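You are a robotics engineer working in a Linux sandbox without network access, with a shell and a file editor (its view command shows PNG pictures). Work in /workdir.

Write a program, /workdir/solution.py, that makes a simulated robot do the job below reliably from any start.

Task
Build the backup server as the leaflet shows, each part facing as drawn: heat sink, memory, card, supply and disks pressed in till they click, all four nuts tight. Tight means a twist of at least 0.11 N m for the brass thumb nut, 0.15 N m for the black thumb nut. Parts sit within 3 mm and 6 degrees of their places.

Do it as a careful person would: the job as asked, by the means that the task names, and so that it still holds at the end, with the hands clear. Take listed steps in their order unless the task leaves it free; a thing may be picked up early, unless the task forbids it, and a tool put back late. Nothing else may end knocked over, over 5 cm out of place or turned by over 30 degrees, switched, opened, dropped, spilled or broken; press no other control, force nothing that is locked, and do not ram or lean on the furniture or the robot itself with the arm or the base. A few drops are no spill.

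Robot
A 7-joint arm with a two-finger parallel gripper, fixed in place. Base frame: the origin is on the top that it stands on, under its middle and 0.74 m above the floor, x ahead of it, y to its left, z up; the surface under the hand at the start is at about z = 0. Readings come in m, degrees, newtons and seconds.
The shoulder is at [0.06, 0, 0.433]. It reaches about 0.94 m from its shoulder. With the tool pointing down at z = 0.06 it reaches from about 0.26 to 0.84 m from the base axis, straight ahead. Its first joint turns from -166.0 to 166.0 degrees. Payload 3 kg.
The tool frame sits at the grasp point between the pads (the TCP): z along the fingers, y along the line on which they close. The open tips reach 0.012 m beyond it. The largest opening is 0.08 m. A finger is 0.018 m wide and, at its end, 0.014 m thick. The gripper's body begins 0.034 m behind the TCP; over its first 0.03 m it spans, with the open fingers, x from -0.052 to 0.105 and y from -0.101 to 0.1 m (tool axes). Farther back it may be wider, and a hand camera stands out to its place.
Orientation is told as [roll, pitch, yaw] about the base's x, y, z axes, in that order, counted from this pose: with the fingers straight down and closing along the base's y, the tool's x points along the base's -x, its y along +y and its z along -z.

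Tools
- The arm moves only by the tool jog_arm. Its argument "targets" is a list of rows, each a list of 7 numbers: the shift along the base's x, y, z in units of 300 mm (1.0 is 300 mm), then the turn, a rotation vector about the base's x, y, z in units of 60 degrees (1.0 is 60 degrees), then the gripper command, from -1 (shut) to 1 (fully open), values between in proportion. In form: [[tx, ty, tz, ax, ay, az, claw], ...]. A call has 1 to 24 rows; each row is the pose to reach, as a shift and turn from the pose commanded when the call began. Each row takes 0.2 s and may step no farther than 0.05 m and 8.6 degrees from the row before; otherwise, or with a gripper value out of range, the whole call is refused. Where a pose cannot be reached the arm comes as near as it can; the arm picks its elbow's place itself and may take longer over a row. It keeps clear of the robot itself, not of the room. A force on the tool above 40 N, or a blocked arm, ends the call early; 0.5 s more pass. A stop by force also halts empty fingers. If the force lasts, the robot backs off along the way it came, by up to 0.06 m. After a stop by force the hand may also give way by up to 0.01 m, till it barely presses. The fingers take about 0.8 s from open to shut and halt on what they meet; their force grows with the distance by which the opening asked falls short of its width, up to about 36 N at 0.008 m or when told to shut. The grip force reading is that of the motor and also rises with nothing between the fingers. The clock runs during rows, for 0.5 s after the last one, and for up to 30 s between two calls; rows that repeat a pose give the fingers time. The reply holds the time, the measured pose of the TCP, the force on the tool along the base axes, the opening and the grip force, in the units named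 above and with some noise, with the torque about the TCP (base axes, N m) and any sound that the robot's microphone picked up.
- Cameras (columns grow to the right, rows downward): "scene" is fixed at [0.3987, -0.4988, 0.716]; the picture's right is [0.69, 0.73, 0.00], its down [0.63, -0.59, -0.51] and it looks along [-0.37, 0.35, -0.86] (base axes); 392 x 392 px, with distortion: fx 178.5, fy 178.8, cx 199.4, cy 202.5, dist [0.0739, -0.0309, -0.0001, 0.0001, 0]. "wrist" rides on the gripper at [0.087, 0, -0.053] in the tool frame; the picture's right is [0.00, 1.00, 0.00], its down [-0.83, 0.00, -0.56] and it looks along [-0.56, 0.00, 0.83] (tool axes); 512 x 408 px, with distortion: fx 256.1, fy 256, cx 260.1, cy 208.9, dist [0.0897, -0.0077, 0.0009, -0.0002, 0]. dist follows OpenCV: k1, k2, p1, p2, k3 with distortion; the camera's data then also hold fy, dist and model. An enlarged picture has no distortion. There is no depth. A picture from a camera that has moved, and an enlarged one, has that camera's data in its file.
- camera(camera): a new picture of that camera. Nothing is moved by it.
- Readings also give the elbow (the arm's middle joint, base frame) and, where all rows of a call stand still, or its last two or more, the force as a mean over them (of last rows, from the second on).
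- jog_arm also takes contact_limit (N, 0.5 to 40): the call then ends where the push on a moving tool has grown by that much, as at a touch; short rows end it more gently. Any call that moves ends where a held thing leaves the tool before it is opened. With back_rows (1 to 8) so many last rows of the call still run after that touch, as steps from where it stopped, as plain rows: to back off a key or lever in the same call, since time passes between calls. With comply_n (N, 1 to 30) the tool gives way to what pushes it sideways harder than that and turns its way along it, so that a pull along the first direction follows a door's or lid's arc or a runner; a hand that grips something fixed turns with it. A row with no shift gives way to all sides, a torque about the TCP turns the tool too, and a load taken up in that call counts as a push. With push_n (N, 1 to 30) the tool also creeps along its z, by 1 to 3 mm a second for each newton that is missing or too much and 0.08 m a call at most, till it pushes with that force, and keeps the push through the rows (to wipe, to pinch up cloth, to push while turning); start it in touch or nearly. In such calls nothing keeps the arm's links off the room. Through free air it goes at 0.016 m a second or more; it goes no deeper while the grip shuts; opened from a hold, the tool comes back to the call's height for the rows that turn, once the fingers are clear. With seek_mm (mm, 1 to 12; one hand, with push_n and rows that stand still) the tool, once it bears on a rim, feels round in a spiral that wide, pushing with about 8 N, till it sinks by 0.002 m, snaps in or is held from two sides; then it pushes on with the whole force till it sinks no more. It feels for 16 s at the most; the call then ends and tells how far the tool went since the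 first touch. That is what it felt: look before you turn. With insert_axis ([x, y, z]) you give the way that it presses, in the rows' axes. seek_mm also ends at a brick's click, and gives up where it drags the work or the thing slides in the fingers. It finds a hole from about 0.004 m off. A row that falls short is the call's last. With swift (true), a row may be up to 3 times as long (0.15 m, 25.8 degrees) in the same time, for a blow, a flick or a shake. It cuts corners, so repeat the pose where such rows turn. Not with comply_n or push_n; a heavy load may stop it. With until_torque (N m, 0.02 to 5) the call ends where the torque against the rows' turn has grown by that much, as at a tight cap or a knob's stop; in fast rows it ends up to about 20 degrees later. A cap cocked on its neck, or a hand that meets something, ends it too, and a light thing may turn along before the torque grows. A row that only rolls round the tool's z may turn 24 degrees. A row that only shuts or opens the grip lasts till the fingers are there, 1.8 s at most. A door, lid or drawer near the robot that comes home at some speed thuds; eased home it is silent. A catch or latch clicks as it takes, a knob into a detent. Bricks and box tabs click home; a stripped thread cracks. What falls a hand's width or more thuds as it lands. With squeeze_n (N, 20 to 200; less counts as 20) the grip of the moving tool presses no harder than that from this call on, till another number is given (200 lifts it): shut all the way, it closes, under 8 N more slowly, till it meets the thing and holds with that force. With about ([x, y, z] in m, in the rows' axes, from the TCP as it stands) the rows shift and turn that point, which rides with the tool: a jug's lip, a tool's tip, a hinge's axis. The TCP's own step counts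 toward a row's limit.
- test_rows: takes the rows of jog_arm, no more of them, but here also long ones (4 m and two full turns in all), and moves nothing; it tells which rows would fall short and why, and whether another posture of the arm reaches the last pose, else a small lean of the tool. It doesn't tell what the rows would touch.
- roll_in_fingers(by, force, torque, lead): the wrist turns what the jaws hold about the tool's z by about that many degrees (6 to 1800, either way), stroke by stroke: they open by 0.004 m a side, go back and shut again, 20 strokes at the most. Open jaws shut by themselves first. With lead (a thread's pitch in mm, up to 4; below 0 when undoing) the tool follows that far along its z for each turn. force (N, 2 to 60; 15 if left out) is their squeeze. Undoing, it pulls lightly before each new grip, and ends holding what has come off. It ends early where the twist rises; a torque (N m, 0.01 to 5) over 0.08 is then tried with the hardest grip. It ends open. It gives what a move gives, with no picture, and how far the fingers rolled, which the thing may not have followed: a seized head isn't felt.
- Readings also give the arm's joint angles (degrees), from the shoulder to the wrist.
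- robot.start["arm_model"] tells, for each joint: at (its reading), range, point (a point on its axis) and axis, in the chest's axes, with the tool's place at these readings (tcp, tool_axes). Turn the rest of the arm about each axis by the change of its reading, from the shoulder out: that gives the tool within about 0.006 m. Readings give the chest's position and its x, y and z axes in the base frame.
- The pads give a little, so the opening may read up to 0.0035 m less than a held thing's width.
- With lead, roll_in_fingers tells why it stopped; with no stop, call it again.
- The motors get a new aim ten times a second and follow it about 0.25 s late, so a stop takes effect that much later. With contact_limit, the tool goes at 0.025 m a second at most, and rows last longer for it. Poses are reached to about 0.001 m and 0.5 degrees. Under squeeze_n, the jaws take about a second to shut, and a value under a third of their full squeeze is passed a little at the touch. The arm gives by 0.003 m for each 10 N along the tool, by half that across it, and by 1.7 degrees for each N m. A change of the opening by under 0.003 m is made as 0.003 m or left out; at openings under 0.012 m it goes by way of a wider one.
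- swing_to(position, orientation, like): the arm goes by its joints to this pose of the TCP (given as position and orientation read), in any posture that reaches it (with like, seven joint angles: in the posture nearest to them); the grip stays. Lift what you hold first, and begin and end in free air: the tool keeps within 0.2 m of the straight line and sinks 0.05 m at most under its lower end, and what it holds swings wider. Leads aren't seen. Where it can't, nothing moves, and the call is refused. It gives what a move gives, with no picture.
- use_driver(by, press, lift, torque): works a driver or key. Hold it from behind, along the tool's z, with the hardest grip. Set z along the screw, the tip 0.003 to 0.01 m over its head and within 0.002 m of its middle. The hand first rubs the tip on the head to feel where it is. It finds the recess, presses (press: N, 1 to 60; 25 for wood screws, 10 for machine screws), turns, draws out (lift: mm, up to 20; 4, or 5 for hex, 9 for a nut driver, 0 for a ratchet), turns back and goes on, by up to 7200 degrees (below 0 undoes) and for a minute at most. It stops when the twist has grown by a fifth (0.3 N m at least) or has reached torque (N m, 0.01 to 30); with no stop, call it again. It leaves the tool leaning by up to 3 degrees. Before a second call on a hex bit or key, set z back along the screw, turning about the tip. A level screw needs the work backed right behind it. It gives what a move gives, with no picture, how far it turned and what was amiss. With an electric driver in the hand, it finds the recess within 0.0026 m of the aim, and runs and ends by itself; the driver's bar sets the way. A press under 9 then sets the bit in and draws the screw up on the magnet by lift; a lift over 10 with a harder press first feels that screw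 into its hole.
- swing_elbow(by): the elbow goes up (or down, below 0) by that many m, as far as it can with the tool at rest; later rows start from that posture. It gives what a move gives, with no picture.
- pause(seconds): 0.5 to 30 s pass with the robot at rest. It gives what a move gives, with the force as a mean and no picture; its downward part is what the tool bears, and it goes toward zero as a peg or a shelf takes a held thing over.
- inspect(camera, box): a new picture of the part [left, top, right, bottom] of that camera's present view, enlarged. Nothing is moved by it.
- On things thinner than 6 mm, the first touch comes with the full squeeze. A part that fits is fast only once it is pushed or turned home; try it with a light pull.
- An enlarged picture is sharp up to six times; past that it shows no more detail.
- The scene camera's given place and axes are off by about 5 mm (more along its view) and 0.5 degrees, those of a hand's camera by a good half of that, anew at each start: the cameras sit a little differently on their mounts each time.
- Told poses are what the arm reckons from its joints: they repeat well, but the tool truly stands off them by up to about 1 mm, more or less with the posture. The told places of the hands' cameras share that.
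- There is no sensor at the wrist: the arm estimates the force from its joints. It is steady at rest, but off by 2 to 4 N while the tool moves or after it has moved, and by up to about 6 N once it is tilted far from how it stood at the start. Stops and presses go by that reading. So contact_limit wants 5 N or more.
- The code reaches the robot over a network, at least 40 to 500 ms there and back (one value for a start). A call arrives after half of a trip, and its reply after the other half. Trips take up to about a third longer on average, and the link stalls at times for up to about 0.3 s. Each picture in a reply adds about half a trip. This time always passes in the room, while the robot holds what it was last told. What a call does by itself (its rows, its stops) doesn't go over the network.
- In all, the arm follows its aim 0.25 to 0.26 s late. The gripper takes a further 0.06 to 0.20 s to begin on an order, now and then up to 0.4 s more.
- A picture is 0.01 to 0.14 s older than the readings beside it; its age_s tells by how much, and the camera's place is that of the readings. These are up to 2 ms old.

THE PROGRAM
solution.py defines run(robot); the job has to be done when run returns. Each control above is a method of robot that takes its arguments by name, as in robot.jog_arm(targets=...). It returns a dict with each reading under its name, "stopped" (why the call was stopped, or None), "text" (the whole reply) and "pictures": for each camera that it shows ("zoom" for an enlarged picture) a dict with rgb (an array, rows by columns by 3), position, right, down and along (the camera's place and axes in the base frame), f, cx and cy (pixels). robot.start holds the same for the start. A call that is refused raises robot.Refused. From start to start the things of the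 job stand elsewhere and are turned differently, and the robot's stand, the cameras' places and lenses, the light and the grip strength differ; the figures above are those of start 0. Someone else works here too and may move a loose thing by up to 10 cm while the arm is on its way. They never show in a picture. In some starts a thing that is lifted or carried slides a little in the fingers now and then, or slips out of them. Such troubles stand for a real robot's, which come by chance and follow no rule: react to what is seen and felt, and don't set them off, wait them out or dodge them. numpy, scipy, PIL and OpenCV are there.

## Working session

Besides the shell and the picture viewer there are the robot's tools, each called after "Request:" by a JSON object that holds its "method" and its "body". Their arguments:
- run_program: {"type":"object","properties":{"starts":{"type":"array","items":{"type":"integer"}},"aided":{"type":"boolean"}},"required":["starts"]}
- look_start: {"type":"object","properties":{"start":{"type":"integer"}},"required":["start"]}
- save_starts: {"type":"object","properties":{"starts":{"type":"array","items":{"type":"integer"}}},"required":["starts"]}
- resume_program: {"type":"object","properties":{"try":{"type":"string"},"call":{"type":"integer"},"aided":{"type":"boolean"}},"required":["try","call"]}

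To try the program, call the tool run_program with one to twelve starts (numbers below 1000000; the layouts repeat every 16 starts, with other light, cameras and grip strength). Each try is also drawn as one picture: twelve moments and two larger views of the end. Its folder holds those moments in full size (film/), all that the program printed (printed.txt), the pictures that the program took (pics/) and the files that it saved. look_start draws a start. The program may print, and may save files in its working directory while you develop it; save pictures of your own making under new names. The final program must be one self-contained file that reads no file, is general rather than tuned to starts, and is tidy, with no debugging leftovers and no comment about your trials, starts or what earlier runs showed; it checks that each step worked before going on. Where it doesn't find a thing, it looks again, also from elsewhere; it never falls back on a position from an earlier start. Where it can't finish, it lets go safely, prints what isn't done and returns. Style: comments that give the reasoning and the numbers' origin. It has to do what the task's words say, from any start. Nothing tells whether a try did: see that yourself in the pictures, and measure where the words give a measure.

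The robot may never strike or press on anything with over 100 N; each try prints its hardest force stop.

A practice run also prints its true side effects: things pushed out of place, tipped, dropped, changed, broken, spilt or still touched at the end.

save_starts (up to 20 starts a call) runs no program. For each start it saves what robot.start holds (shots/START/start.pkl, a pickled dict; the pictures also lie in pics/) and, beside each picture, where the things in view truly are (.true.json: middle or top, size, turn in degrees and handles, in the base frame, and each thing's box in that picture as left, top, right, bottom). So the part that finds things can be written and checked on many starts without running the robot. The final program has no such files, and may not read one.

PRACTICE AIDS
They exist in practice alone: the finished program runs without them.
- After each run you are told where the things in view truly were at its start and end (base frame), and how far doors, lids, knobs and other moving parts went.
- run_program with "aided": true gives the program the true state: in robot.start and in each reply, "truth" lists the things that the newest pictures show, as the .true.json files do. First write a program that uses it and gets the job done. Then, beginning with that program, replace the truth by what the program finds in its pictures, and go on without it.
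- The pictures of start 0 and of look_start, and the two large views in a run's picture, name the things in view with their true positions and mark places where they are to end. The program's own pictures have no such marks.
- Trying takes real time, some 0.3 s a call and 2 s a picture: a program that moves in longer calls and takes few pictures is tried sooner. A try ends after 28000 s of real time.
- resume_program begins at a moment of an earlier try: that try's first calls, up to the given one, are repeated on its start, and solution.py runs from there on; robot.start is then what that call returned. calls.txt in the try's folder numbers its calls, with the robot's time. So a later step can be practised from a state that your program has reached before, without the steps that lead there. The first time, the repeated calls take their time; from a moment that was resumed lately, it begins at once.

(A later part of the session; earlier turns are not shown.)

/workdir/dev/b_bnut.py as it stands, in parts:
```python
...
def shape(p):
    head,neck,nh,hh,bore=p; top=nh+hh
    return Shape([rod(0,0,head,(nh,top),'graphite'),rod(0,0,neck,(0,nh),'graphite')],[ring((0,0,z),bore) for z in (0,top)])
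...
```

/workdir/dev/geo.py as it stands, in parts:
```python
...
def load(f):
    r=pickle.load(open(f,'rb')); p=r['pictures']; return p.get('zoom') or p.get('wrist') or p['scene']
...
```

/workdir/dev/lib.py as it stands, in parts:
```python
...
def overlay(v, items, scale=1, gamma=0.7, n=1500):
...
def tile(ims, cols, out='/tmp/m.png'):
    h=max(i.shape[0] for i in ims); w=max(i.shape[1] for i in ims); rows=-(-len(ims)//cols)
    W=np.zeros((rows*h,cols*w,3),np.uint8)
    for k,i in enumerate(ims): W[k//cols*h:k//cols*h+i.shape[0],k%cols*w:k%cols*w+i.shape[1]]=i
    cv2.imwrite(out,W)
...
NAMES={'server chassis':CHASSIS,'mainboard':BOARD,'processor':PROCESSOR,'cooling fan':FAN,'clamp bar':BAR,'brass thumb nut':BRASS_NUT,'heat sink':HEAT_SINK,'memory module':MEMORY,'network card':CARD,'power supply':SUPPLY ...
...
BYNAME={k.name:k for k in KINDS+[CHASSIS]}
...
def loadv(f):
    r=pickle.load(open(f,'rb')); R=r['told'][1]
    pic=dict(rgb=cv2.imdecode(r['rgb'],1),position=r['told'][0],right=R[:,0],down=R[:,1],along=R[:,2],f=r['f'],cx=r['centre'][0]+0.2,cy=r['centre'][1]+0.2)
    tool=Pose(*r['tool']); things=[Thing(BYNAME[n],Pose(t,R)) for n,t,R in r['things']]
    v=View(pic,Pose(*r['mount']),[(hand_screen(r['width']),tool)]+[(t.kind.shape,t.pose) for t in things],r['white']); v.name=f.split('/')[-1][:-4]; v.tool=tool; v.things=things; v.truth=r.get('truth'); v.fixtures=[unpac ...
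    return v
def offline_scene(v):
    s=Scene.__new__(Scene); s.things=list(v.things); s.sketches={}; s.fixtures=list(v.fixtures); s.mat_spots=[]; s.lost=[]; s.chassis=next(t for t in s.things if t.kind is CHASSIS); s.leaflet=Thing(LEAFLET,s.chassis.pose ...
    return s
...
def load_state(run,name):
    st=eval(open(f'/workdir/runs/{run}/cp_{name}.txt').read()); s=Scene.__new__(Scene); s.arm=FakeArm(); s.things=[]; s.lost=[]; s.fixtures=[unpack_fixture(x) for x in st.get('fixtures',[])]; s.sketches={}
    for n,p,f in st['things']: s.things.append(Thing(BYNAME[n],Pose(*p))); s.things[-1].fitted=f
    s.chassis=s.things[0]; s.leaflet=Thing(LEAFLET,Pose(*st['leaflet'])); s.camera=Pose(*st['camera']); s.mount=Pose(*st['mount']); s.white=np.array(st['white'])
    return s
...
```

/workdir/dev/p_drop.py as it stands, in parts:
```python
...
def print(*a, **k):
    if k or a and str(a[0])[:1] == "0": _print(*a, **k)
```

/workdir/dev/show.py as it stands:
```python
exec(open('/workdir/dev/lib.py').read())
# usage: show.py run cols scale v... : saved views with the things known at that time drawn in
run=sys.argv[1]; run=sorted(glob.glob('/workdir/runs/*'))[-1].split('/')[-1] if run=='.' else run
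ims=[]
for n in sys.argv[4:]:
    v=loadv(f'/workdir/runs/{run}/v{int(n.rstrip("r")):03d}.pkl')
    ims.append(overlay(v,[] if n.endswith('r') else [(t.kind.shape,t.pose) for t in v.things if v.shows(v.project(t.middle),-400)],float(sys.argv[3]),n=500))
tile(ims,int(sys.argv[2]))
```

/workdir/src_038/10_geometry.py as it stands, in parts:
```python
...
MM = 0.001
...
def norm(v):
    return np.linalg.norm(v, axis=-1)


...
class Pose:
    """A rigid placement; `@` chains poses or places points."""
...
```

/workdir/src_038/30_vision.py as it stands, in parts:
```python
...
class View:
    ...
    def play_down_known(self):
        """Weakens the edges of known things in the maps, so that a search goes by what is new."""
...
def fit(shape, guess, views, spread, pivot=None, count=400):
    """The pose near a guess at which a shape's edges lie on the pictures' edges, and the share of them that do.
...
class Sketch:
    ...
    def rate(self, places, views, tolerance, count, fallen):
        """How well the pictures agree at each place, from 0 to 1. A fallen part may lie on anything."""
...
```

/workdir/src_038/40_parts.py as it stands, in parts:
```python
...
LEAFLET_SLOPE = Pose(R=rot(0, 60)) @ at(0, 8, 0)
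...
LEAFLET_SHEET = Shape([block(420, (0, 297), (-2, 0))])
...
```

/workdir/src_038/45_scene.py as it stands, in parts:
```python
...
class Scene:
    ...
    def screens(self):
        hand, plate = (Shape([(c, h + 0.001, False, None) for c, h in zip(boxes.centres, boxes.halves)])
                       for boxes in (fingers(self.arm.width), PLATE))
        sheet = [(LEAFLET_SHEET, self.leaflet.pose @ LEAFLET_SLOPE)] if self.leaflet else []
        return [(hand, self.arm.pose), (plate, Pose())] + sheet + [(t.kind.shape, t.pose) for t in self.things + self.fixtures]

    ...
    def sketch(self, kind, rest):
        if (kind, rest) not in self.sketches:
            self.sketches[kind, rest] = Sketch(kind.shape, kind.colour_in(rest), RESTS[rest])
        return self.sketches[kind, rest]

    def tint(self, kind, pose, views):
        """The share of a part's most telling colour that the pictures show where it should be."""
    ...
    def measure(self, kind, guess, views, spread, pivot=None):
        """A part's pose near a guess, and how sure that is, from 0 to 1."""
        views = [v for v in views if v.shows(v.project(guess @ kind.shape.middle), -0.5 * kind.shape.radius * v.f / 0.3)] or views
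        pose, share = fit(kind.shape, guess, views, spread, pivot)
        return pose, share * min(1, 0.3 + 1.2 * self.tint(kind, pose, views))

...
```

```bash
cd /workdir && export OPENBLAS_NUM_THREADS=1 && cat > /tmp/a.py <<'E'
exec(open('/workdir/dev/lib.py').read())
run='038_start5'; kind=BYNAME['orange disk']
views=[loadv(f'/workdir/runs/{run}/v{int(f)+i:03d}.pkl') for f in (90,94) for i in range(4)]
s=offline_scene(views[0]); s.leaflet=load_state(run,'s').leaflet
for v in views: v.screens.append((LEAFLET_SHEET,s.leaflet.pose@LEAFLET_SLOPE)); v.play_down_known()
best=[]
for rest in kind.rests:
    sk=s.sketch(kind,rest)
    pl=np.array([[.303,-.327,.008,y,0,0] for y in range(0,360,2)])
    r=sk.rate(pl,views,0.003,120,True); i=r.argmax(); 
    pose,su=s.measure(kind,sk.pose(pl[i]),views,(2,2,2,3,3,3))
    print(rest,pl[i][3],r[i].round(2),[sk.rate(pl[i:i+1],views,t,c,True).round(2) for t,c in ((.019,12),(.019,40),(.012,50),(.006,50),(.002,120))],round(su,2),fit(kind.shape,pose,views,[.3]*6)[1],s.tint(kind,pose,views),(pose@kind.shape.middle/MM).round(1))
    best.append((r[i],pose))
pose=max(best,key=lambda b:b[0])[1]
tile([overlay(v,[(kind.shape,pose)],0.8,n=300) for v in (views[0],views[1],views[5])],3)
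E
python3 /tmp/a.py
```

```text
upright 256.0 0.31 [array([0.66]), array([0.72]), array([0.62]), array([0.55]), array([0.31])] 0.18 0.4104934221116603 0.10686274509803921 [ 304.2 -327.5   68.5]
on +x 76.0 0.54 [array([0.9]), array([0.89]), array([0.77]), array([0.67]), array([0.54])] 0.42 0.4158302549196852 0.6225063938618927 [ 305.2 -328.4   44.1]
on -x 274.0 0.36 [array([0.9]), array([0.87]), array([0.64]), array([0.51]), array([0.36])] 0.1 0.30057992014403534 0.05293034340808146 [ 302.8 -322.7   43.8]
on +y 8.0 0.28 [array([0.65]), array([0.64]), array([0.52]), array([0.38]), array([0.28])] 0.12 0.13979302365425653 0.43823529411764706 [ 303.7 -327.3   16.9]
on -y 142.0 0.36 [array([0.73]), array([0.77]), array([0.64]), array([0.52]), array([0.36])] 0.09 0.12295919395167804 0.4697189220515793 [ 304.9 -328.7   14.3]
upside down 0.0 0.0 [array([0.]), array([0.]), array([0.]), array([0.]), array([0.])] 0.06 0.17178730704349782 0.0 [ 302.6 -327.3   68.4]
```

View /tmp/m.png

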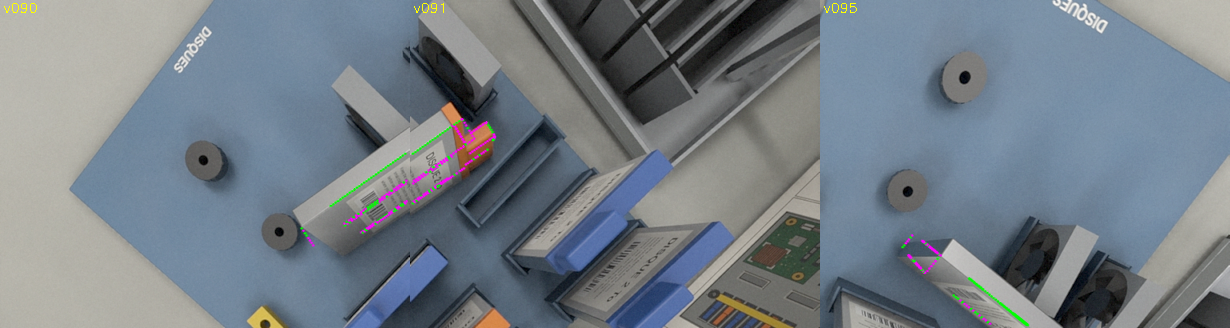

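```bash
cd /workdir && cat > dev/st.sh <<'E'
#!/bin/bash
# usage: st.sh run step [width] : the log of one step
cd /workdir; awk -v s="$2" '$1=="STEP"{p=($2==s)} p' runs/$1/log.txt | grep -vE "^swing|^    " | sed -E 's/(examine \[[^]]*\]) ([a-z ]+) \[[^]]*\]/\1 \2/; s/ +/ /g' | cut -c1-${3:-120}
E
chmod +x dev/st.sh; dev/st.sh 038_start6 14 | head -40; echo; dev/st.sh 038_start12 16 | head -20; echo; dev/st.sh 038_start14 7 | head -24;  echo; dev/st.sh 038_start3 8 | head -20
```

```text
STEP 14 blue disk True 23
choose blue disk 5.46 cost 0.20 width 69.70 lean 0 yaw -3 18
 examine ['v145'] blue disk [ 436.43 -280.26 7.22] -90 0.00
pick blue disk off plan [ 1.1 -0.63 -0.71] [-0. -0.03 -0.17]
 gripped 70.00 [0.91 0.66 0.08]
DROP 536 [344.3 -48.6 222.9]
TROUBLE 537 forced drop
choose blue disk 5.46 cost 0.20 width 69.70 lean 0 yaw -3 16
 examine ['v170'] blue disk [ 436.05 -175.38 7.3 ] -90 0.00
pick blue disk off plan [ 0.67 -0.63 -0.68] [-0. -0.03 -0.21]
 gripped 70.00 [0.49 0.22 0.6 ]
TROUBLE 616 the part slipped out of the fingers
 hunch v179 blue disk 0.49 [ 425. -284. 60.] 39 47
 closer v187 2 0.34 [ 430. -270. 137.] 53 147 True
 closer v187 2 0.31 [ 428. -299. 123.] -137 27 True
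 closer v187 2 0.30 [ 421. -273. 120.] -57 134 True
 hunch v189 blue disk 0.46 [ 367. -166. 56.] 30 63
 closer v197 2 0.32 [ 383. -169. 58.] -144 57 True
 closer v197 2 0.30 [ 372. -173. 94.] -56 143 True
 closer v197 2 0.29 [ 365. -152. 71.] -38 18 True
 hunch v199 blue disk 0.49 [ 451. -386. 71.] 42 31
 closer v207 2 0.36 [ 471. -402. 58.] -8 84 True
 closer v207 2 0.27 [ 445. -368. 84.] 36 102 True
 closer v207 2 0.27 [ 463. -372. 91.] -64 6 True
 hunch v199 blue disk 0.47 [ 263. -247. 61.] -20 5
 closer v209 2 0.40 [ 270. -258. 67.] 20 54 True
 closer v209 2 0.32 [ 275. -237. 127.] 49 7 True
 closer v209 2 0.28 [ 269. -232. 131.] -134 7 True
 hunch v235 blue disk 0.48 [ 164. -430. 36.] 9 97
 closer v243 2 0.28 [ 148. -443. 77.] 5 51 True
 closer v243 2 0.26 [ 164. -432. 61.] -71 63 True
 closer v243 2 0.26 [ 166. -425. 74.] -6 70 True
 hunch v235 blue disk 0.45 [ 143. -437. 66.] 86 38
 closer v245 2 0.36 [ 157. -453. 87.] 1 37 True
 closer v245 2 0.30 [ 162. -440. 70.] -14 58 True
 closer v245 2 0.23 [ 150. -436. 47.] -93 97 True
 hunch v247 blue disk 0.52 [239. 300. 45.] 149 108
 closer v255 2 0.41 [247. 311. 62.] 115 52 True
 closer v255 2 0.33 [245. 311. 124.] 136 25 True
 closer v255 2 0.31 [242. 321. 106.] -40 20 True

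STEP 16 blue disk True 26
FAILED 16 the blue disk is not to be found
== checkpoint 16 1204 cpu 545.44 t 1748.40 MB 401

STEP 7 card True 18
choose card 5.99 cost 0.00 width 13.80 lean 0 yaw -179 4
 examine ['v156'] card [244.31 245.24 8. ] -90 0.00
pick card off plan [-0.09 0.25 0.11] [0.01 0.01 0.32]
 gripped 13.30 [ 0.39 -0.03 -0. ]
DROP 1018 [225.4 174.8 121.3]
TROUBLE 1019 forced drop
FAILED 7 the card is not to be found
== checkpoint 7 1387 cpu 376.59 t 1964.90 MB 405

STEP 8 power supply True 23
choose power supply 5.90 cost 0.00 width 43.30 lean 0 yaw -90 3
 examine ['v058'] power supply [ 186.68 -299.1 8.04] -90 0.00
pick power supply off plan [ 0.81 -1.74 -0.23] [0.01 0.05 0.07]
 gripped 44.00 [ 0.11 -0.3 -0.64]
DROP 166 [ 336.4 -159.5 236.4]
TROUBLE 167 forced drop
 hunch v075 power supply 0.54 [ 267. -237. 89.] -88 138
 closer v083 2 0.38 [ 278. -250. 82.] -82 104 True
 closer v083 2 0.36 [ 265. -235. 98.] -90 131 True
 closer v083 2 0.32 [ 260. -235. 99.] -91 119 True
 hunch v085 power supply 0.47 [ 252. -212. 72.] -178 148
 closer v093 2 0.42 [ 265. -215. 76.] -6 94 True
 closer v093 2 0.37 [ 270. -202. 91.] 99 70 True
 closer v093 2 0.36 [ 248. -224. 52.] 7 153 True
 hunch v111 power supply 0.47 [-125. -303. 33.] 90 125
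 closer v119 2 0.42 [-134. -295. 21.] 90 101 True
 closer v119 2 0.36 [-140. -306. 55.] -103 137 True
 closer v119 2 0.30 [-139. -318. 39.] 90 147 True
FAILED 8 the power supply is not to be found
```

```bash
cd /workdir && export OPENBLAS_NUM_THREADS=1 && cat > dev/where.py <<'E'
exec(open('/workdir/dev/lib.py').read())
# usage: where.py run first last : things whose true place differs from all known ones, in these views
run=sys.argv[1]; seen={}
for i in range(int(sys.argv[2]),int(sys.argv[3])+1):
    r=pickle.load(open(f'/workdir/runs/{run}/v{i:03d}.pkl','rb'))
    for t in r['truth'] or []:
        if t['name'] not in NAMES or t['name']=='server chassis': continue
        if not any(norm(Pose(p,R)@BYNAME[n].shape.middle-t['centre'])<0.009 for n,p,R in r['things']):
            seen.setdefault((t['name'],tuple(t['centre']),t['yaw'],t['tilt'],tuple(t['foot_top_z'])),[]).append(i)
for k,v in seen.items(): print(*k,v[:12])
E
python3 dev/where.py 038_start6 146 200; echo; python3 dev/where.py 038_start14 157 180; echo;  python3 dev/where.py 038_start3 59 90; echo; grep -c . runs/038_start12/trace.txt; dev/st.sh 038_start12 15 | head -12
```

```text
cooling fan (0.274, -0.232, 0.025) 91.0 93 (0.016, 0.034) [146, 147, 148, 149, 150, 151, 152, 153, 154, 155, 156, 157]
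cooling fan (0.274, -0.23, 0.025) 92.0 93 (0.016, 0.034) [171, 172, 173, 174, 175, 176, 177, 178, 179, 180, 181, 182]
hard disk (0.415, -0.148, 0.185) -112.0 23 (0.127, 0.243) [171, 172, 173, 174]
hard disk (0.374, -0.218, 0.172) -42.0 10 (0.112, 0.233) [175]
hard disk (0.374, -0.218, 0.173) -42.0 10 (0.112, 0.233) [176, 177, 178]
hard disk (0.384, -0.206, 0.183) -121.0 23 (0.125, 0.241) [179, 180, 181, 182]
hard disk (0.334, -0.269, 0.171) -51.0 10 (0.111, 0.232) [183, 184, 185, 186]
hard disk (0.414, -0.253, 0.153) -124.0 47 (0.107, 0.198) [187]
hard disk (0.377, -0.295, 0.143) -54.0 34 (0.09, 0.197) [188]
hard disk (0.288, -0.107, 0.198) -114.0 47 (0.153, 0.244) [189, 190, 191, 192]
hard disk (0.249, -0.2, 0.183) -44.0 34 (0.13, 0.236) [193, 194, 195, 196]
hard disk (0.351, -0.139, 0.148) -115.0 47 (0.103, 0.194) [197]
hard disk (0.321, -0.187, 0.14) -45.0 34 (0.087, 0.194) [198]
hard disk (0.401, -0.306, 0.196) -129.0 45 (0.149, 0.243) [199, 200]

network card (0.119, 0.151, 0.006) 106.0 78 (-0.006, 0.017) [157, 158, 159, 160, 161, 162, 163, 164, 165, 166, 167, 168]

cooling fan (0.27, -0.271, 0.031) -105.0 68 (0.014, 0.049) [59, 60, 61, 62, 63, 64, 65, 66, 67, 68, 69, 70]
power supply (0.314, -0.252, 0.044) -88.0 33 (0.001, 0.087) [59, 60, 61, 62, 63, 64, 65, 66, 67, 68, 69, 70]

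1442
STEP 15 orange disk True 12
 hunch v184 orange disk 0.74 [ 363. -275. 36.] -90 91
 closer v192 2 0.78 [ 363. -275. 36.] -90 90 True
 examine ['v192', 'v193'] orange disk [ 303.64 -274.79 35.71] -90 90.10
choose orange disk 3.65 cost 1.53 width 29.40 lean -44 yaw 0 256
 examine ['v192', 'v193', 'v194'] orange disk [ 303.06 -274.73 34.66] -90 88.80
pick orange disk off plan [-0.69 0.11 1.52] [ 0.17 -1.34 0.03]
 gripped 29.70 [ 0.47 -0.64 -0.04]
DROP 817 [ 415.3 -293.1 135.6]
TROUBLE 818 forced drop
 hunch v195 orange disk 0.79 [ 358. -276. 36.] -89 91
 closer v203 2 0.77 [ 357. -276. 35.] -89 90 True
```

```bash
cd /workdir && export OPENBLAS_NUM_THREADS=1 && grep -E "^6(09|1[0-9]|20) " runs/038_start6/trace.txt | sed -E 's/\[ +/[/g; s/ +/ /g; s/ q \[[^]]*\]//; s/ T \[[^]]*\]//' | cut -c1-330; python3 dev/show.py 038_start6 4 0.6 170r 173r 174r 187r; grep -n "has_lost_load\|slipped" src/20_arm.py
```

```text
609 swing_to 0 {} t 825.7 [435.5 -173.9 172.1] [0.1, -0.1, 0.1] F [0.2, -0.5, 1.0] w 0.0792 0.1 | 
610 test_rows every row is in reach
611 jog_arm 3 {} t 827.2 [435.4 -174.3 151.8] [0.0, -0.1, 0.1] F [0.1, 0.8, 0.3] w 0.0792 0.1 | roll: [190.0, -230.0]
612 v170
613 jog_arm 5 {} t 830.3 [435.9 -175.3 120.7] [0.1, 0.0, -0.4] F [1.3, -1.7, 1.2] w 0.0792 0.0 | roll: [190.0, -230.0]
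614 jog_arm 6 {'contact_limit': 7} t 832.1 [436.5 -175.5 101.8] [0.1, 0.0, -0.4] F [0.3, -0.4, 0.6] w 0.0792 0.0 | roll: [190.0, -230.0]
615 jog_arm 2 {} t 833.9 [436.5 -175.2 101.9] [0.0, 0.0, -0.3] F [0.1, 0.2, 0.4] w 0.07 31.8 | mean force: [0.07, 0.14, 0.5] / roll: [190.0, -230.0]
616 jog_arm 6 {} t 836.0 [436.6 -178. 129. ] [-0.6, -0.4, -0.6] F [-0.1, -4.3, 3.0] w 0.0311 31.7 | roll: [190.0, -230.0] / stopped in row 6: the held thing left the tool; the commanded pose is now the measured one
617 jog_arm 2 {} t 837.0 [436.6 -178.1 129. ] [-0.6, -0.4, -0.6] F [-0.1, -4.0, 2.6] w 0.0311 31.6 | mean force: [-0.1, -4.13, 2.42] / roll: [190.0, -230.0]
618 test_rows every row is in reach
619 jog_arm 6 {} t 839.2 [436.2 -175.8 188. ] [-0.2, -0.3, -0.5] F [-1.1, -1.1, 0.4] w 0.0299 31.9 | mean force: [-1.22, -0.94, 0.33] / roll: [150.0, -230.0]
620 test_rows every row is in reach
272:        self.has_lost_load = False
284:            self.aim, self.has_lost_load = self.pose, True
285:            raise Trouble("the part slipped out of the fingers")
```

View /tmp/m.png

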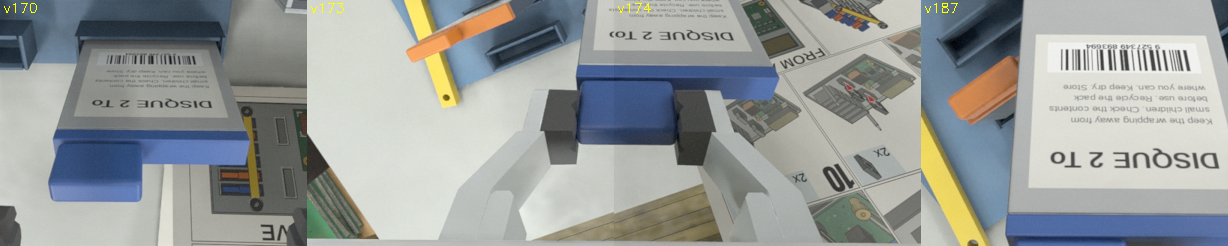

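```bash
cd /workdir && cat src/20_arm.py
```

```text
# ---------------------------------------------------------------------------------------------------------------------
# The arm: kinematics, clearance and motion
# ---------------------------------------------------------------------------------------------------------------------

# Link offsets and joint ranges as robot.start["arm_model"] gives them, reduced to the all-zero posture.
SHOULDER = np.array([0.06, 0, 0.433])
UPPER_ARM = np.array([0.0825, 0, 0.316])
FOREARM = np.array([-0.0825, 0, 0.384])
WRIST_TO_TCP = np.array([-0.088, 0, 0.207])
JOINT_RANGE = np.array([[-164, 164], [-99, 99], [-164, 164], [6, 174], [-164, 164], [-33, 179], [-209, 119]], float)
DOWN = np.diag([-1.0, 1, -1])  # the tool's axes at orientation [0, 0, 0]
FULL_OPENING = 0.08
OUT_OF_REACH = "out of reach"

# Outlines, from the data sheet and pictures of the robot. Tool frame: palm (two steps), box on its back, camera,
# camera strut and flange; then the handle and the cable plug.
HAND = Boxes.of([(-21, 21, -102, 102, -55, -34), (-29, 29, -103, 103, -100, -55), (-53, -20, -19, 19, -73, -34),
                 (74, 111, -15, 15, -80, -46), (25, 80, -6, 6, -97, -65), (-45, 45, -45, 45, -160, -100)])
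FITTINGS = Boxes.of([(0, 75, -80, 0, -138, -102), (-35, 0, 0, 112, -118, -78)])
WRIST = Boxes.of([(-135, 50, -60, 60, -55, 55)])  # in the frame after joint 6
LOWER_FOREARM = Boxes.of([(-55, 55, -125, 125, -200, 55)])  # in the frame after joint 5
# The mounting plate overhangs the table; on it stand the foot and the column, here as balls (x, y, z, radius).
# The sizes include the berth that the arm itself gives them, as test_rows tells it.
PLATE = Boxes.of([(-300, 145, -130, 215, 64, 101)])
COLUMN = np.r_[[(45, 62, 163, 46), (66, 27, 166, 72), (71, 6, 165, 87), (66, 19, 127, 72), (66, 8, 185, 81)],
               np.linspace((60, 0, 240, 68), (60, 0, 500, 78), 11)] * MM
# With the elbow folded, the wrist comes close to the shoulder's housing. Balls after joint 1, joint 5 and joint 6:
HOUSING = np.array([(0, y, 0, 56) for y in (-74, -37, 0, 37, 74)] + [(0, 0, -z, 57) for z in range(40, 201, 40)]) * MM
FOREARM_BALLS = np.array([(0, 85, 0, 46), (0, 45, 0, 48), (0, 85, -60, 40), (0, 75, -120, 35), (0, 30, -200, 55)]) * MM
WRIST_BALLS = np.array([(0, 0, 0, 52), (-44, 0, 0, 48), (-88, 0, -40, 46), (-88, 0, 0, 46), (-88, 0, 60, 45)]) * MM
LINK_MARGIN = 0.016  # the arm stops when these come about this close
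SWING_MARGIN = 0.028  # swing_to keeps this much farther off them than jog_arm does


def fingers(opening):
    """Pad and two steps of the slanted shank of each finger, in the tool frame."""
    half = opening / MM / 2
    steps = [(9, 0, 14, -9, 12), (9.5, 6, 22, -22, -9), (10.5, 14, 27, -34, -22)]
    return Boxes.of([(-x, x, side * (half + y0), side * (half + y1), z0, z1)
                     for side in (1, -1) for x, y0, y1, z0, z1 in steps])


def tool_turn(yaw, lean=0):
    """Tool axes for a yaw, leaning about the closing line; a positive lean raises the camera."""
    return rot(2, yaw) @ rot(1, lean) @ DOWN


def forward(q):
    """TCP, tool axes, wrist centre and the axes after joints 5 and 6, for an array of postures."""
    upper = rot(2, q[..., 0]) @ rot(1, q[..., 1]) @ rot(2, q[..., 2])
    fore = upper @ rot(1, q[..., 3])
    wrist = SHOULDER + upper @ UPPER_ARM + fore @ FOREARM
    fifth = fore @ rot(2, q[..., 4])
    sixth = fifth @ rot(1, q[..., 5])
    return wrist + sixth @ WRIST_TO_TCP, sixth @ rot(2, q[..., 6]), wrist, fifth, sixth


def postures(pose, step=3.0):
    """All postures that reach a pose: joint 7 is swept, the rest follows in closed form."""
    q7 = np.arange(*JOINT_RANGE[6], step)
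    sixth = pose.R @ rot(2, -q7)
    to_shoulder = SHOULDER - pose.t + sixth @ WRIST_TO_TCP
    a, b = norm(UPPER_ARM), norm(FOREARM)
    found = []
    with np.errstate(invalid="ignore"):
        q4 = np.degrees(np.arccos((norm(to_shoulder) ** 2 - a * a - b * b) / (2 * a * b))
                        + math.atan2(UPPER_ARM[0], UPPER_ARM[2]) - math.atan2(FOREARM[0], FOREARM[2]))
        from_fore = -(FOREARM + rot(1, -q4) @ UPPER_ARM)
        from_sixth = np.einsum("nji,nj->ni", sixth, to_shoulder)
        spread = np.arccos(from_fore[:, 2] / np.hypot(from_sixth[:, 0], from_sixth[:, 2]))
        for wrist_side in (1, -1):
            q6 = wrap(np.degrees(wrist_side * spread - np.arctan2(from_sixth[:, 0], from_sixth[:, 2])))
            v = np.einsum("nij,nj->ni", rot(1, q6), from_sixth)
            q5 = wrap(np.degrees(np.arctan2(from_fore[:, 1], from_fore[:, 0]) - np.arctan2(v[:, 1], v[:, 0])))
            upper = sixth @ rot(1, -q6) @ rot(2, -q5) @ rot(1, -q4)
            for s in (1, -1):
                q1, q2, q3 = np.degrees([np.arctan2(s * upper[:, 1, 2], s * upper[:, 0, 2]),
                                         s * np.arccos(np.clip(upper[:, 2, 2], -1, 1)),
                                         np.arctan2(s * upper[:, 2, 1], -s * upper[:, 2, 0])])
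                found.append(np.stack([q1, q2, q3, q4, q5, q6, q7], 1))
        found = np.concatenate(found)
        return found[joint_room(found) > 0.5]


def joint_room(q):
    return np.minimum(q - JOINT_RANGE[:, 0], JOINT_RANGE[:, 1] - q).min(-1)


def body_gaps(boxes, origins, turns):
    """Distance of tool-frame boxes from the robot's own plate and column."""
    gaps = boxes.gaps(origins, turns, PLATE)
    local = np.einsum("nji,nkj->nki", turns, COLUMN[:, :3] - origins[:, None])
    local = np.einsum("mji,nkmj->nkmi", boxes.axes, local[:, :, None] - boxes.centres, optimize=True)
    return np.minimum(gaps, (norm(np.maximum(abs(local) - boxes.halves, 0)) - COLUMN[:, 3:]).min((1, 2)))


def shoulder_gaps(q):
    """Distance of the forearm and the wrist from the shoulder's housing, for an array of postures."""
    _, _, wrist, fifth, sixth = forward(q)
    balls = np.concatenate([fifth @ FOREARM_BALLS[:, :3].T, sixth @ WRIST_BALLS[:, :3].T], 2) + (wrist - SHOULDER)[..., None]
    apart = norm((rot(2, -q[:, 0]) @ balls).transpose(0, 2, 1)[:, :, None] - HOUSING[:, :3])
    return (apart - np.r_[FOREARM_BALLS, WRIST_BALLS][:, 3:] - HOUSING[:, 3]).min((1, 2))


def leeway(q):
    """How far (degrees) postures are from the joints' ends, or from the shoulder's housing at 3 mm a degree."""
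    return np.minimum(joint_room(q), (shoulder_gaps(q) - LINK_MARGIN) / 0.003) if len(q) else np.zeros(0)


def stack(poses):
    return np.array([p.t for p in poses]), np.array([p.R for p in poses])


def line(first, last, spacing=0.01):
    count = 2 + int(max(norm(last.t - first.t) / spacing, norm(turn_between(first.R, last.R)) / 7))
    return [first.towards(last, share) for share in np.linspace(0, 1, count)]


class Clearance:
    """How much room the arm has among given obstacles, with a given opening and load (tool frame)."""

    def __init__(self, obstacles, opening, load=None):
        self.obstacles, self.opening = obstacles, opening
        self.hand = Boxes.join([HAND, fingers(opening)] + ([] if load is None else [load]))
        self.moving = Boxes.join([self.hand, FITTINGS])

    def gaps(self, origins, turns):
        """For each pose of the tool, its distance from the things and from the robot's own body."""
        return self.moving.gaps(origins, turns, self.obstacles), body_gaps(self.hand, origins, turns)

    def to_things(self, poses):
        return self.moving.gaps(*stack(poses), self.obstacles).min()

    def to_body(self, poses):
        return body_gaps(self.hand, *stack(poses)).min()

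    def are_open(self, things, body):
        """Whether a swing can begin or end at such distances."""
        return (things > 0.028) & (body > SWING_MARGIN + 0.004)

    def of_links(self, q):
        _, _, wrist, fifth, sixth = forward(q)
        return np.minimum.reduce([WRIST.gaps(wrist, sixth, self.obstacles), body_gaps(WRIST, wrist, sixth) + 0.01,
                                  LOWER_FOREARM.gaps(wrist, fifth, self.obstacles), shoulder_gaps(q) - LINK_MARGIN])

    def of_postures(self, q):
        things, body = self.gaps(*forward(q)[:2])
        return np.minimum.reduce([things, self.of_links(q), 4 * (body - SWING_MARGIN) + 0.01])

    def joint_room(self, poses):
        """How far (degrees) the joints stay from their ends along these poses, in the best posture that is clear."""
        choices, room = posture_choices(poses, np.zeros(7))
        return room[self.of_links(choices) > 0.012].max(initial=0) if len(choices) else 0

    def ways_out(self, poses):
        """Ways from the first pose to open air, shortest first: straight up, then level, outwards or sideways."""
        tool = poses[0]
        headings = rot(2, [0, 45, -45, 90, -90]) @ unit((tool.t - SHOULDER) * [1, 1, 0])
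        shifts = np.arange(0, 0.23, 0.01)[:, None, None, None] * Z + headings[:, None] * np.arange(0, 0.12, 0.01)[:, None]
        origins = tool.t + shifts.reshape(-1, 3)
        things, body = np.reshape(self.gaps(origins, np.tile(tool.R, (len(origins), 1, 1))), (2, *shifts.shape[:3]))
        clear = ((np.minimum.accumulate(body[:, :1, :1]) > min(body[0, 0, 0], 0) - 0.002) & self.are_open(things, body)
                 & (np.minimum.accumulate(things, 2) > 0.011) & (np.minimum.accumulate(body, 2) > 0))
        shifts = sorted(shifts[clear], key=lambda shift: shift[2] + 1.3 * norm(shift[:2]) - 0.2 * shift @ headings[0])
        while shifts:
            way = [tool.shifted(shifts[0] * Z), tool.shifted(shifts[0])]
            if self.joint_room(way[::-1] + poses) > 2:
                yield way
            shifts = [shift for shift in shifts if norm(shift - shifts[0]) > 0.018]


def posture_choices(poses, near):
    """Postures for the first pose, best first, from which the following poses can be reached in the same manner."""
    start = postures(poses[0])
    room = leeway(start)
    for pose in poses[1:]:
        later = postures(pose)
        if not len(start) or not len(later):
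            return start[:0], room[:0]
        # Joints 1 and 3 trade off freely while the upper arm is upright, so the wrist and elbow tell the manner.
        change = abs(start[:, None, 3:] - later[None, :, 3:]).max(2)
        change = np.maximum(change, abs(start[:, None, :3] - later[None, :, :3]).max(2) / 3)
        room = np.minimum(room, np.where(change < 35, leeway(later)[None] - change / 20, -1).max(1))
    cost = (-12 * np.minimum(room, 12) + 0.25 * abs(start - near).max(1) + 2 * np.maximum(abs(start[:, 1]) - 50, 0)
            + 0.3 * abs(start[:, 2]))
    order = np.argsort(cost)
    order = order[room[order] > 0]
    return start[order], room[order]


def joint_line(first, last, spacing=2.5):
    return np.linspace(first, last, 2 + int(abs(last - first).max() / spacing))


def plan_path(start, goal, clearance, random):
    """Corner postures of a clear path in joint space, or None. Low paths with a wide berth are tried first."""
    ends = np.array([start, goal])
    end_tcp, end_turns = forward(ends)[:2]
    end_gaps = clearance.of_postures(ends)
    if end_gaps.min() < 0.002:
        return None
    least_down = min(0.7, -end_turns[:, 2, 2].max() - 0.1)  # the tool stays within 45 degrees of pointing down

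    def clear(q, berth):
        tcp, turns = forward(q)[:2]
        if tcp[:, 2].max() > end_tcp[:, 2].max() + headroom:
            return False
        # An end may itself lie closer to something; the berth asked for grows with the distance from it.
        wanted = np.clip((end_gaps - 0.002 + 0.15 * norm(tcp[:, None] - end_tcp)).min(1), 0.002, berth)
        return (-turns[:, 2, 2]).min() > least_down and (clearance.of_postures(q) >= wanted).all()

    def free(a, b, berth):
        q = joint_line(a, b)
        return clear(q[::4], berth) and clear(q, berth)

    def sample():
        q = start + (goal - start) * random.uniform(-0.1, 1.1)
        q += random.normal(0, 1, 7) * [15, 12, 15, 10, 20, 15, 25] * random.uniform(0.3, 2) - [0, 8, 0, 4, 0, 0, 0]
        return np.clip(q, JOINT_RANGE[:, 0] + 3, JOINT_RANGE[:, 1] - 3)

    for berth, headroom, rounds in ((0.03, 0.1, 120), (0.02, 0.14, 200), (0.018, 0.3, 200), (0.010, 1, 400)):
        if free(start, goal, berth):
            return [goal]
        trees = [[start]], [[goal]]  # each entry is the path from that end to a node
        for _ in range(rounds):
            q = sample()
            if not clear(q[None], berth):
                continue
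            links = []
            for tree in trees:
                nearest = sorted(tree, key=lambda path: norm(path[-1] - q) + 10 * len(path))[:2]
                links.append(next((path for path in nearest if free(path[-1], q, berth)), None))
                if links[-1]:
                    tree.append(links[-1] + [q])
            if all(links):
                path, corners = links[0] + [q] + links[1][::-1], []
                while len(path) > 1:
                    skip = next(i for i in range(len(path) - 1, 0, -1) if i == 1 or free(path[0], path[i], berth))
                    path = path[skip:]
                    corners.append(path[0])
                return corners
    return None


def routes(first, last):
    """Ways for the tool round the robot from one pose to another: ever higher and wider, and turning either way."""
    offsets = [pose.t - SHOULDER for pose in (first, last)]
    bearings, radii = np.array([(math.degrees(math.atan2(v[1], v[0])), norm(v[:2])) for v in offsets]).T
    short = wrap(Pose(R=last.R @ first.R.T).yaw)
    for lift, bulge in sorted(itertools.product((0, 0.03, 0.07, 0.12), (0, 0.04, 0.09)), key=sum):
        level = max(first.t[2], last.t[2]) + lift
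        for turn in (short, short - math.copysign(360, short)):
            lean = turn_between(first.R, rot(2, -turn) @ last.R)
            yield turn, [Pose(SHOULDER * X + level * Z + rot(2, np.interp(s, (0, 1), bearings)) @ X
                              * (np.interp(s, (0, 1), radii) + bulge * math.sin(math.pi * s)),
                              rot(2, s * turn) @ turn_by(s * lean) @ first.R) for s in np.linspace(0, 1, 9)] + [last]


def through(corners, spacing):
    """Poses along the straight lines between corners, less the first."""
    return [pose for a, b in zip(corners, corners[1:]) for pose in line(a, b, spacing)[1:]]


class Arm:
    """The robot's controls, with the commanded pose kept track of."""

    def __init__(self, robot):
        self.robot = robot
        self.random = np.random.default_rng(0)
        self.opening = FULL_OPENING  # as commanded
        self.heard = ""
        self.has_lost_load = False
        self.note(robot.start)
        self.aim = self.pose

    def note(self, reply):
        self.reply = reply
        self.pose = Pose(reply["position"], Rotation.from_euler("xyz", reply["orientation"], degrees=True).as_matrix() @ DOWN)
        self.q = np.array(reply["joint angles"])
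        self.width = reply["width"]
        self.force = np.array(reply.get("mean force", reply["ft_force"]))
        self.heard += "".join(re.findall("heard:.*", reply["text"]))
        if "left the tool" in (reply.get("stopped") or ""):
            self.aim, self.has_lost_load = self.pose, True
            raise Trouble("the part slipped out of the fingers")
        return reply

    @property
    def has_clicked(self):
        """A catch takes with a snap and comes undone with a pop."""
        return self.heard.rfind("snap") > self.heard.rfind("pop")

    def rows(self, poses, openings=None):
        return [[*map(float, (p.t - self.aim.t) / 0.3), *map(float, turn_between(self.aim.R, p.R) / 60),
                 float(2 * opening / FULL_OPENING - 1)] for p, opening in zip(poses, openings or itertools.repeat(self.opening))]

    def run_rows(self, poses, openings=None, **options):
        """One jog_arm call through these poses; returns why it stopped early, or None."""
        reply = self.robot.jog_arm(targets=self.rows(poses, openings), **options)
        self.opening = openings[-1] if openings else self.opening
        self.note(reply)
        stopped = reply["stopped"] or (OUT_OF_REACH if OUT_OF_REACH in reply["text"] else None)
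        self.aim = self.pose if stopped or "push_n" in options else poses[-1]
        return stopped

    def follow(self, corners, step=0.02, **options):
        """Goes along straight lines; returns why it stopped early, or None."""
        poses = through([self.aim] + list(corners), step) + [corners[-1]]
        for first in range(0, len(poses), 24):
            stopped = self.run_rows(poses[first:first + 24], **options)
            if stopped:
                return stopped
        return None

    def shift(self, by, **options):
        return self.follow([self.aim.shifted(by)], **options)

    def go(self, *corners, step=0.02):
        """Moves through free air, where any stop is trouble."""
        stopped = self.follow(corners, step)
        if stopped:
            raise Hindered("the arm stopped on its way: " + stopped)

    def settle(self, goal, point=0 * Z):
        """Goes to a nearby pose, with a point of the tool's frame right on its place.

        The joints stick and slip, so the arm stops up to 1 mm off its aim; but its readings tell by how much.
        """
        aim = goal
        for gain in (0.7, 0.5, 0.5, 0.4, 0.4, 0.4):
            self.go(aim, step=0.008)
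            miss = goal @ point - self.pose @ point
            LOG("    settle", miss / MM, turn_between(self.pose.R, goal.R))
            if norm(miss[:2]) < 0.55 * MM and abs(miss[2]) < 1 * MM:
                break
            aim = aim.shifted(gain * miss)

    def can_follow(self, corners):
        return "fall short" not in self.robot.test_rows(targets=self.rows(corners))["text"]

    def can_reach(self, pose, opening):
        """Whether, by the arm's own reckoning, some posture reaches this pose clear of the robot itself."""
        text = self.robot.test_rows(targets=self.rows([pose], [opening]))["text"]
        return "fall short" not in text or "another posture" in text

    def set_opening(self, opening):
        self.opening = opening
        # Letting go of a part that has latched can jolt the arm into a stop, which also halts the fingers.
        if self.run_rows([self.aim] * 2) and opening:
            self.run_rows([self.aim] * 2)

    def swing(self, goal_q):
        """Follows the straight line in joint space, in stretches short enough for swing_to to take them directly."""
        q, stretch = joint_line(self.q, goal_q)[1:], 12
        while len(q):
            end = q[:stretch][-1]
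            tcp, turn = forward(end)[:2]
            orientation = Rotation.from_matrix(turn @ DOWN).as_euler("xyz", degrees=True)
            try:
                reply = self.note(self.robot.swing_to(position=tcp.tolist(), orientation=orientation.tolist(), like=end.tolist()))
            except self.robot.Refused:
                if stretch == 1:
                    return False
                stretch //= 2
                continue
            self.aim = self.pose if reply["stopped"] else Pose(tcp, turn)
            if reply["stopped"]:
                raise Hindered("the arm stopped on its way: " + reply["stopped"])
            q = q[stretch:]
        return True

    def is_well_placed(self, poses, clearance):
        """Whether the present posture, carried on through these poses, keeps the links off things and off each other."""
        q = self.q[None]
        for options in map(postures, poses):
            if not len(options):
                return False
            q = options[np.argmin(abs(options - q) @ [0.3, 0.3, 0.3, 0.3, 1, 0.3, 1])][None]
            if shoulder_gaps(q)[0] < min(0.04, shoulder_gaps(options).max() - 0.015):
                return False
        return clearance.of_links(q)[0] > 0.008 and joint_room(self.q) > 0.5

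    def rise(self, clearance):
        """Gets the hand into open air, or at least up as far as it goes."""
        if clearance.are_open(*clearance.gaps(*stack([self.aim])))[0]:
            return
        for way in itertools.islice(clearance.ways_out([self.aim]), 15):
            if self.can_follow(way) and not self.follow(way):
                return
        self.shift(0.04 * Z, step=0.01)

    def travel(self, poses, clearance):
        """Goes to the first pose through free air, in a posture that can go on through the others, if it can."""
        self.rise(clearance)
        berth = np.clip(clearance.to_things([self.aim, poses[0]]) - 0.002, 0.003, 0.025)
        failed = []
        for turn, route in routes(self.aim, poses[0]):
            way = through([self.aim] + route, 0.02)
            if failed.count(turn) < 3 and clearance.to_things(way) > berth and clearance.to_body(way) > 0.008:
                if self.can_follow(route + poses[1:]):
                    stopped = self.follow(route, 0.04)
                    if stopped not in (None, OUT_OF_REACH):
                        raise Hindered("the arm stopped on its way: " + stopped)
                    if not stopped and self.is_well_placed(poses, clearance) and self.can_follow(poses):
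                        return True
                    break
                failed.append(turn)
        # The arm does not get there in its present manner, so it changes its posture on the way.
        LOG("swing", self.q.round(), len(failed))
        choices = posture_choices(poses, self.q)[0]
        if len(choices):
            choices = choices[clearance.of_links(choices) > 0.012]
        for _ in range(4):
            if not len(choices):
                break
            goal = choices[0]
            choices = choices[abs(choices - goal)[:, 4:].max(1) > 12]
            corners = plan_path(self.q, goal, clearance, self.random)
            if corners and all(self.swing(corner) for corner in corners) and self.can_follow(poses):
                return True
        return False
```

```bash
cd /workdir && dev/st.sh 038_start14 4 100 | grep -vE "^ *slid" | head -75; python3 -c "import cv2; print(cv2.__version__, cv2.createLineSegmentDetector())"
```

```text
STEP 4 heat sink True 22
choose heat sink 4.21 cost 0.42 width 46.00 lean 0 yaw -179 205
 examine ['v103'] heat sink [ 17.54 344.89 -0.26] 143 0.00
pick heat sink off plan [ 0.87 -0.22 -0.31] [ 0.04 -0.02 -0.02]
 gripped 45.80 [ 0.26 0.01 -0.04]
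DROP 471 [200.7 218.5 115.1]
TROUBLE 472 forced drop
 hunch v104 heat sink 0.67 [167. 259. 25.] -59 98
 closer v112 2 0.79 [169. 261. 23.] 121 0 True
 examine ['v112', 'v113'] heat sink [169.02 261.43 7.69] 121 0.00
choose heat sink 3.72 cost 0.42 width 46.00 lean 0 yaw -179 418
 examine ['v112', 'v113', 'v114'] heat sink [169.08 261.41 8.03] 121 0.20
pick heat sink off plan [-0.02 -0.07 0.34] [ 0.1 -0.13 0.01]
 gripped 45.80 [0.2 0.34 0.27]
 load v115 0.78 [0.89 0.2 0.35] [ 0.04 0.01 -0.11]
 base v116 0.61 0.61 [-0.09 0.03 -0.11] [0. 0.12 0.02]
 lowered [-0.18 0.06 3.17] [ 0.3 -1.2 0.2]
 pushed 12 [-0.24 0.06 2.88] [ 0.72 -1.47 9.65] 
 pushed 20 [0.31 0.36 2.07] [ 2.39 -2.16 16.64] 
 pushed 28 [0.82 0.41 1.07] [ 4.18 -1.28 25.21] 
 pushed 30 [0.77 0.31 0.97] [ 4.69 0.49 28.4 ] 
 pushed 30 [0.77 0.16 0.77] [ 4.43 -0.36 28.67] 
 load v117 0.41 [0.79 1.28 0.44] [ 1.83 -0.08 -0.13]
 base v118 0.60 0.60 [-0. -0.14 0.33] [-0.02 0.04 0.03]
 lowered [-0.22 -0.36 2.23] [0.4 0.3 3.4]
 felt [ 5.33 -2.42 -1.04] [2.15 0.29 8.86] -0.0028, -0.003] chest position: [-0.0, -0.0, 0.433] ches
 pushed 12 [ 5.31 -2.41 -1.11] [0.26 1.54 9.79] 
 pushed 20 [ 5.51 -2.4 -1.2 ] [-0.32 1.41 17.14] 
 pushed 28 [ 5.58 -2.15 -1.37] [-1.15 0.55 25.03] 
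 pushed 30 [ 5.48 -2.49 -1.37] [-1.5 0.14 27.76] 
 pushed 30 [ 5.38 -2.41 -1.67] [-1.63 0.1 27.98] 
 load v119 0.81 [-0.64 0.36 0.08] [ 0.1 0.49 -0.4 ]
 base v120 0.55 0.55 [-0.61 -1.15 0.16] [-0.07 -0.14 0.03]
TROUBLE 587 the arm stopped on its way: out of reach
 load v121 0.87 [0.23 1.83 0.22] [-0.07 -0.03 -0.24]
 base v122 0.55 0.55 [-0.09 -0.01 0.26] [0.04 0.08 0.01]
 lowered [ 0.23 0.3 -1.31] [ 0.3 -0.3 1.8]
 pushed 12 [-1.91 -0.21 -5.45] [-1.62 -0.7 5.19] 
 pushed 20 [-3.85 -0.45 -8.06] [-6.19 -0.41 14.76] 
 pushed 28 [-3.82 -0.52 -8.11] [-7.99 -2.26 25.5 ] 
 pushed 30 [-3.89 -0.5 -8.16] [-8.24 -1.91 28.59] 
 pushed 30 [-3.79 -0.5 -8.26] [-8.05 -1.89 28.18] 
 load v123 0.83 [ 0.4 -0.5 -0.14] [ 0.05 -0.32 -0.14]
 base v124 0.54 0.55 [ 2.03 0.19 -0.36] [-0.03 -0.04 0.13]
 lowered [-0.1 -0.24 -1.92] [0.5 0.1 1.4]
 felt [-9.03 -0.46 -9.15] [-0.92 1. 7.86] , 0.668] joints allow a turn about the tool's z of: [340.0
 pushed 12 [-8.83 -0.4 -9.15] [-1.33 -0.93 10.83] 
 pushed 20 [-8.73 -0.28 -9.25] [-1. -1.71 17.54] 
 pushed 28 [-8.53 -0.17 -9.35] [-1.34 -2.14 26.05] 
 pushed 30 [-8.53 -0.04 -9.45] [-1.44 0.17 27.51] 
 pushed 30 [-8.33 -0.14 -9.55] [-1.41 1.86 28.17] 
 load v125 0.86 [0.09 2.21 1.64] [0.52 0.2 0.06]
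 base v126 0.52 0.52 [-2.07 0.73 0.1 ] [-0.01 0.04 -0.17]
 lowered [ 0.01 0.09 -2.39] [0.7 0.3 1.1]
 felt [-9.48 1.1 -7.78] [-0.78 0.7 7.54] 0.0016, -0.0036] chest position: [-0.0, -0.0, 0.433] chest 
 pushed 12 [-9.32 1.19 -7.7 ] [0.77 0.61 9.94] 
 pushed 20 [-9.12 1.07 -7.79] [-0.33 0.68 17.35] 
 pushed 28 [-9.12 1.03 -7.79] [ 0.38 -1.13 26.37] 
 pushed 30 [-9.12 1.03 -7.79] [ 0.19 -1.18 27.7 ] 
 pushed 30 [-9.02 1.03 -7.89] [ 0.07 -1.11 28.82] 
TROUBLE 720 the heat sink does not go in
 load v127 0.85 [0.45 1.9 1.87] [ 0.78 -0.19 -0.15]
 base v128 0.54 0.54 [0.27 1.19 0.17] [ 0.03 -0.06 0.1 ]
 lowered [-0.07 0.01 -2.01] [0.6 0.3 1. ]
 pushed 12 [-1.19 -0.41 -4.98] [-1.84 -1.05 6.95] 
 pushed 20 [-1.26 -0.4 -5.04] [-4.08 0.24 17.71] 
 pushed 28 [-1.5 -0.24 -5.55] [-5.22 -0.79 24.88] 
 pushed 30 [-3.37 -0.43 -8.51] [-6.09 -2.34 25.04] 
 pushed 30 [-3.37 -0.52 -8.61] [-8.3 1.22 27.88] 
 load v129 0.59 [ 0.57 -0.07 0.89] [ 0.41 -0.58 0.42]
 base v130 0.56 0.56 [ 1.89 -0.04 -0.09] [-0. 0.02 -0.03]
 lowered [-0.39 0.44 -1.46] [0.7 0.5 0.7]
 felt [-5.67 -0.64 -8.46] [-0.71 -0.08 7.35] -0.0003, -0.006] chest position: [-0.0, -0.0, 0.433] ch
 pushed 12 [-5.74 -0.56 -8.52] [-0.21 -0.07 9.31] 
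 pushed 20 [-5.71 -0.58 -8.47] [-1.18 -0.1 17.75] 
4.12.0 < cv2.LineSegmentDetector 0x7fb91d058c10>
```

```bash
cd /workdir && export OPENBLAS_NUM_THREADS=1; dev/st.sh 038_start14 3 130 | tail -14; for r in 036_start0 036_start1 036_start8 036_start13 036_start9 038_start15; do grep -B7 -m1 "checkpoint 3 " runs/$r/log.txt | grep -E "lowered|felt|seated" | cut -c1-90| tr '\n' ' '; echo; done; python3 dev/show.py 038_start14 4 0.62 100r 101r 102r 116r
```

```text
DROP 390 [158.2 416.1 54.9]
TROUBLE 391 forced drop
 hunch v089 processor 0.68 [163. 420. 19.] -2 3
 closer v097 2 0.72 [163. 419. 20.] -2 1 True
 examine ['v097', 'v098'] processor [162.86 418.98 16.64] -2 0.00
choose processor 4.01 cost 0.00 width 33.80 lean 0 yaw -179 403
 examine ['v097', 'v098', 'v099'] processor [162.94 418.94 16.83] -2 1.20
pick processor off plan [-0.16 0.13 0.19] [-0.71 -1. 0. ]
 gripped 31.80 [-0.1 0.29 -0.33]
 load v100 0.62 [ 1.76 0.79 -0.85] [ 0.09 -0.05 -0.12]
 base v101 0.60 0.59 [-0.74 0.21 0.07] [-0.06 0.1 0.07]
 lowered [ 0.19 -0.07 3.86] [ 1.1 -0.4 1.4]
 seated v102 0.55 [-2.03 -0.27 0.44] [-0.03 -0.06 0.46]
== checkpoint 3 453 cpu 127.49 t 625.50 MB 405
  lowered [-0.11  0.47  1.34] [ 0.3 -1.   0.3]   seated v073 0.86 [-0.49  0.07 -1.1 ] [ 0.35  0.69 -0.23] 
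  lowered [ 0.04 -0.02  1.37] [ 0.1  1.  -0.5]   seated v086 0.77 [-0.54 -0.48 -0.57] [-0.31  0.51  0.18] 
  lowered [-0.21  0.36  1.75] [2.  1.  2.2]   seated v102 0.71 [-0.64  0.57 -0.68] [-0.16  0.15 -0.11] 
  lowered [0.71 0.15 1.86] [1.1 2.6 2.2]   seated v141 0.82 [-0.23  0.14  0.33] [ 0.1  -0.89 -0.24] 
  lowered [-0.28 -0.55  0.73] [0.3 0.  2.1]   seated v081 0.73 [1.34 0.09 0.42] [-0.15 -0.33  0.12] 
  lowered [-0.72  0.26  3.23] [ 0.6 -1.8  0.8]   seated v106 0.64 [-1.7  -0.17  0.39] [ 0.16 -0.86 -0.44] 
```

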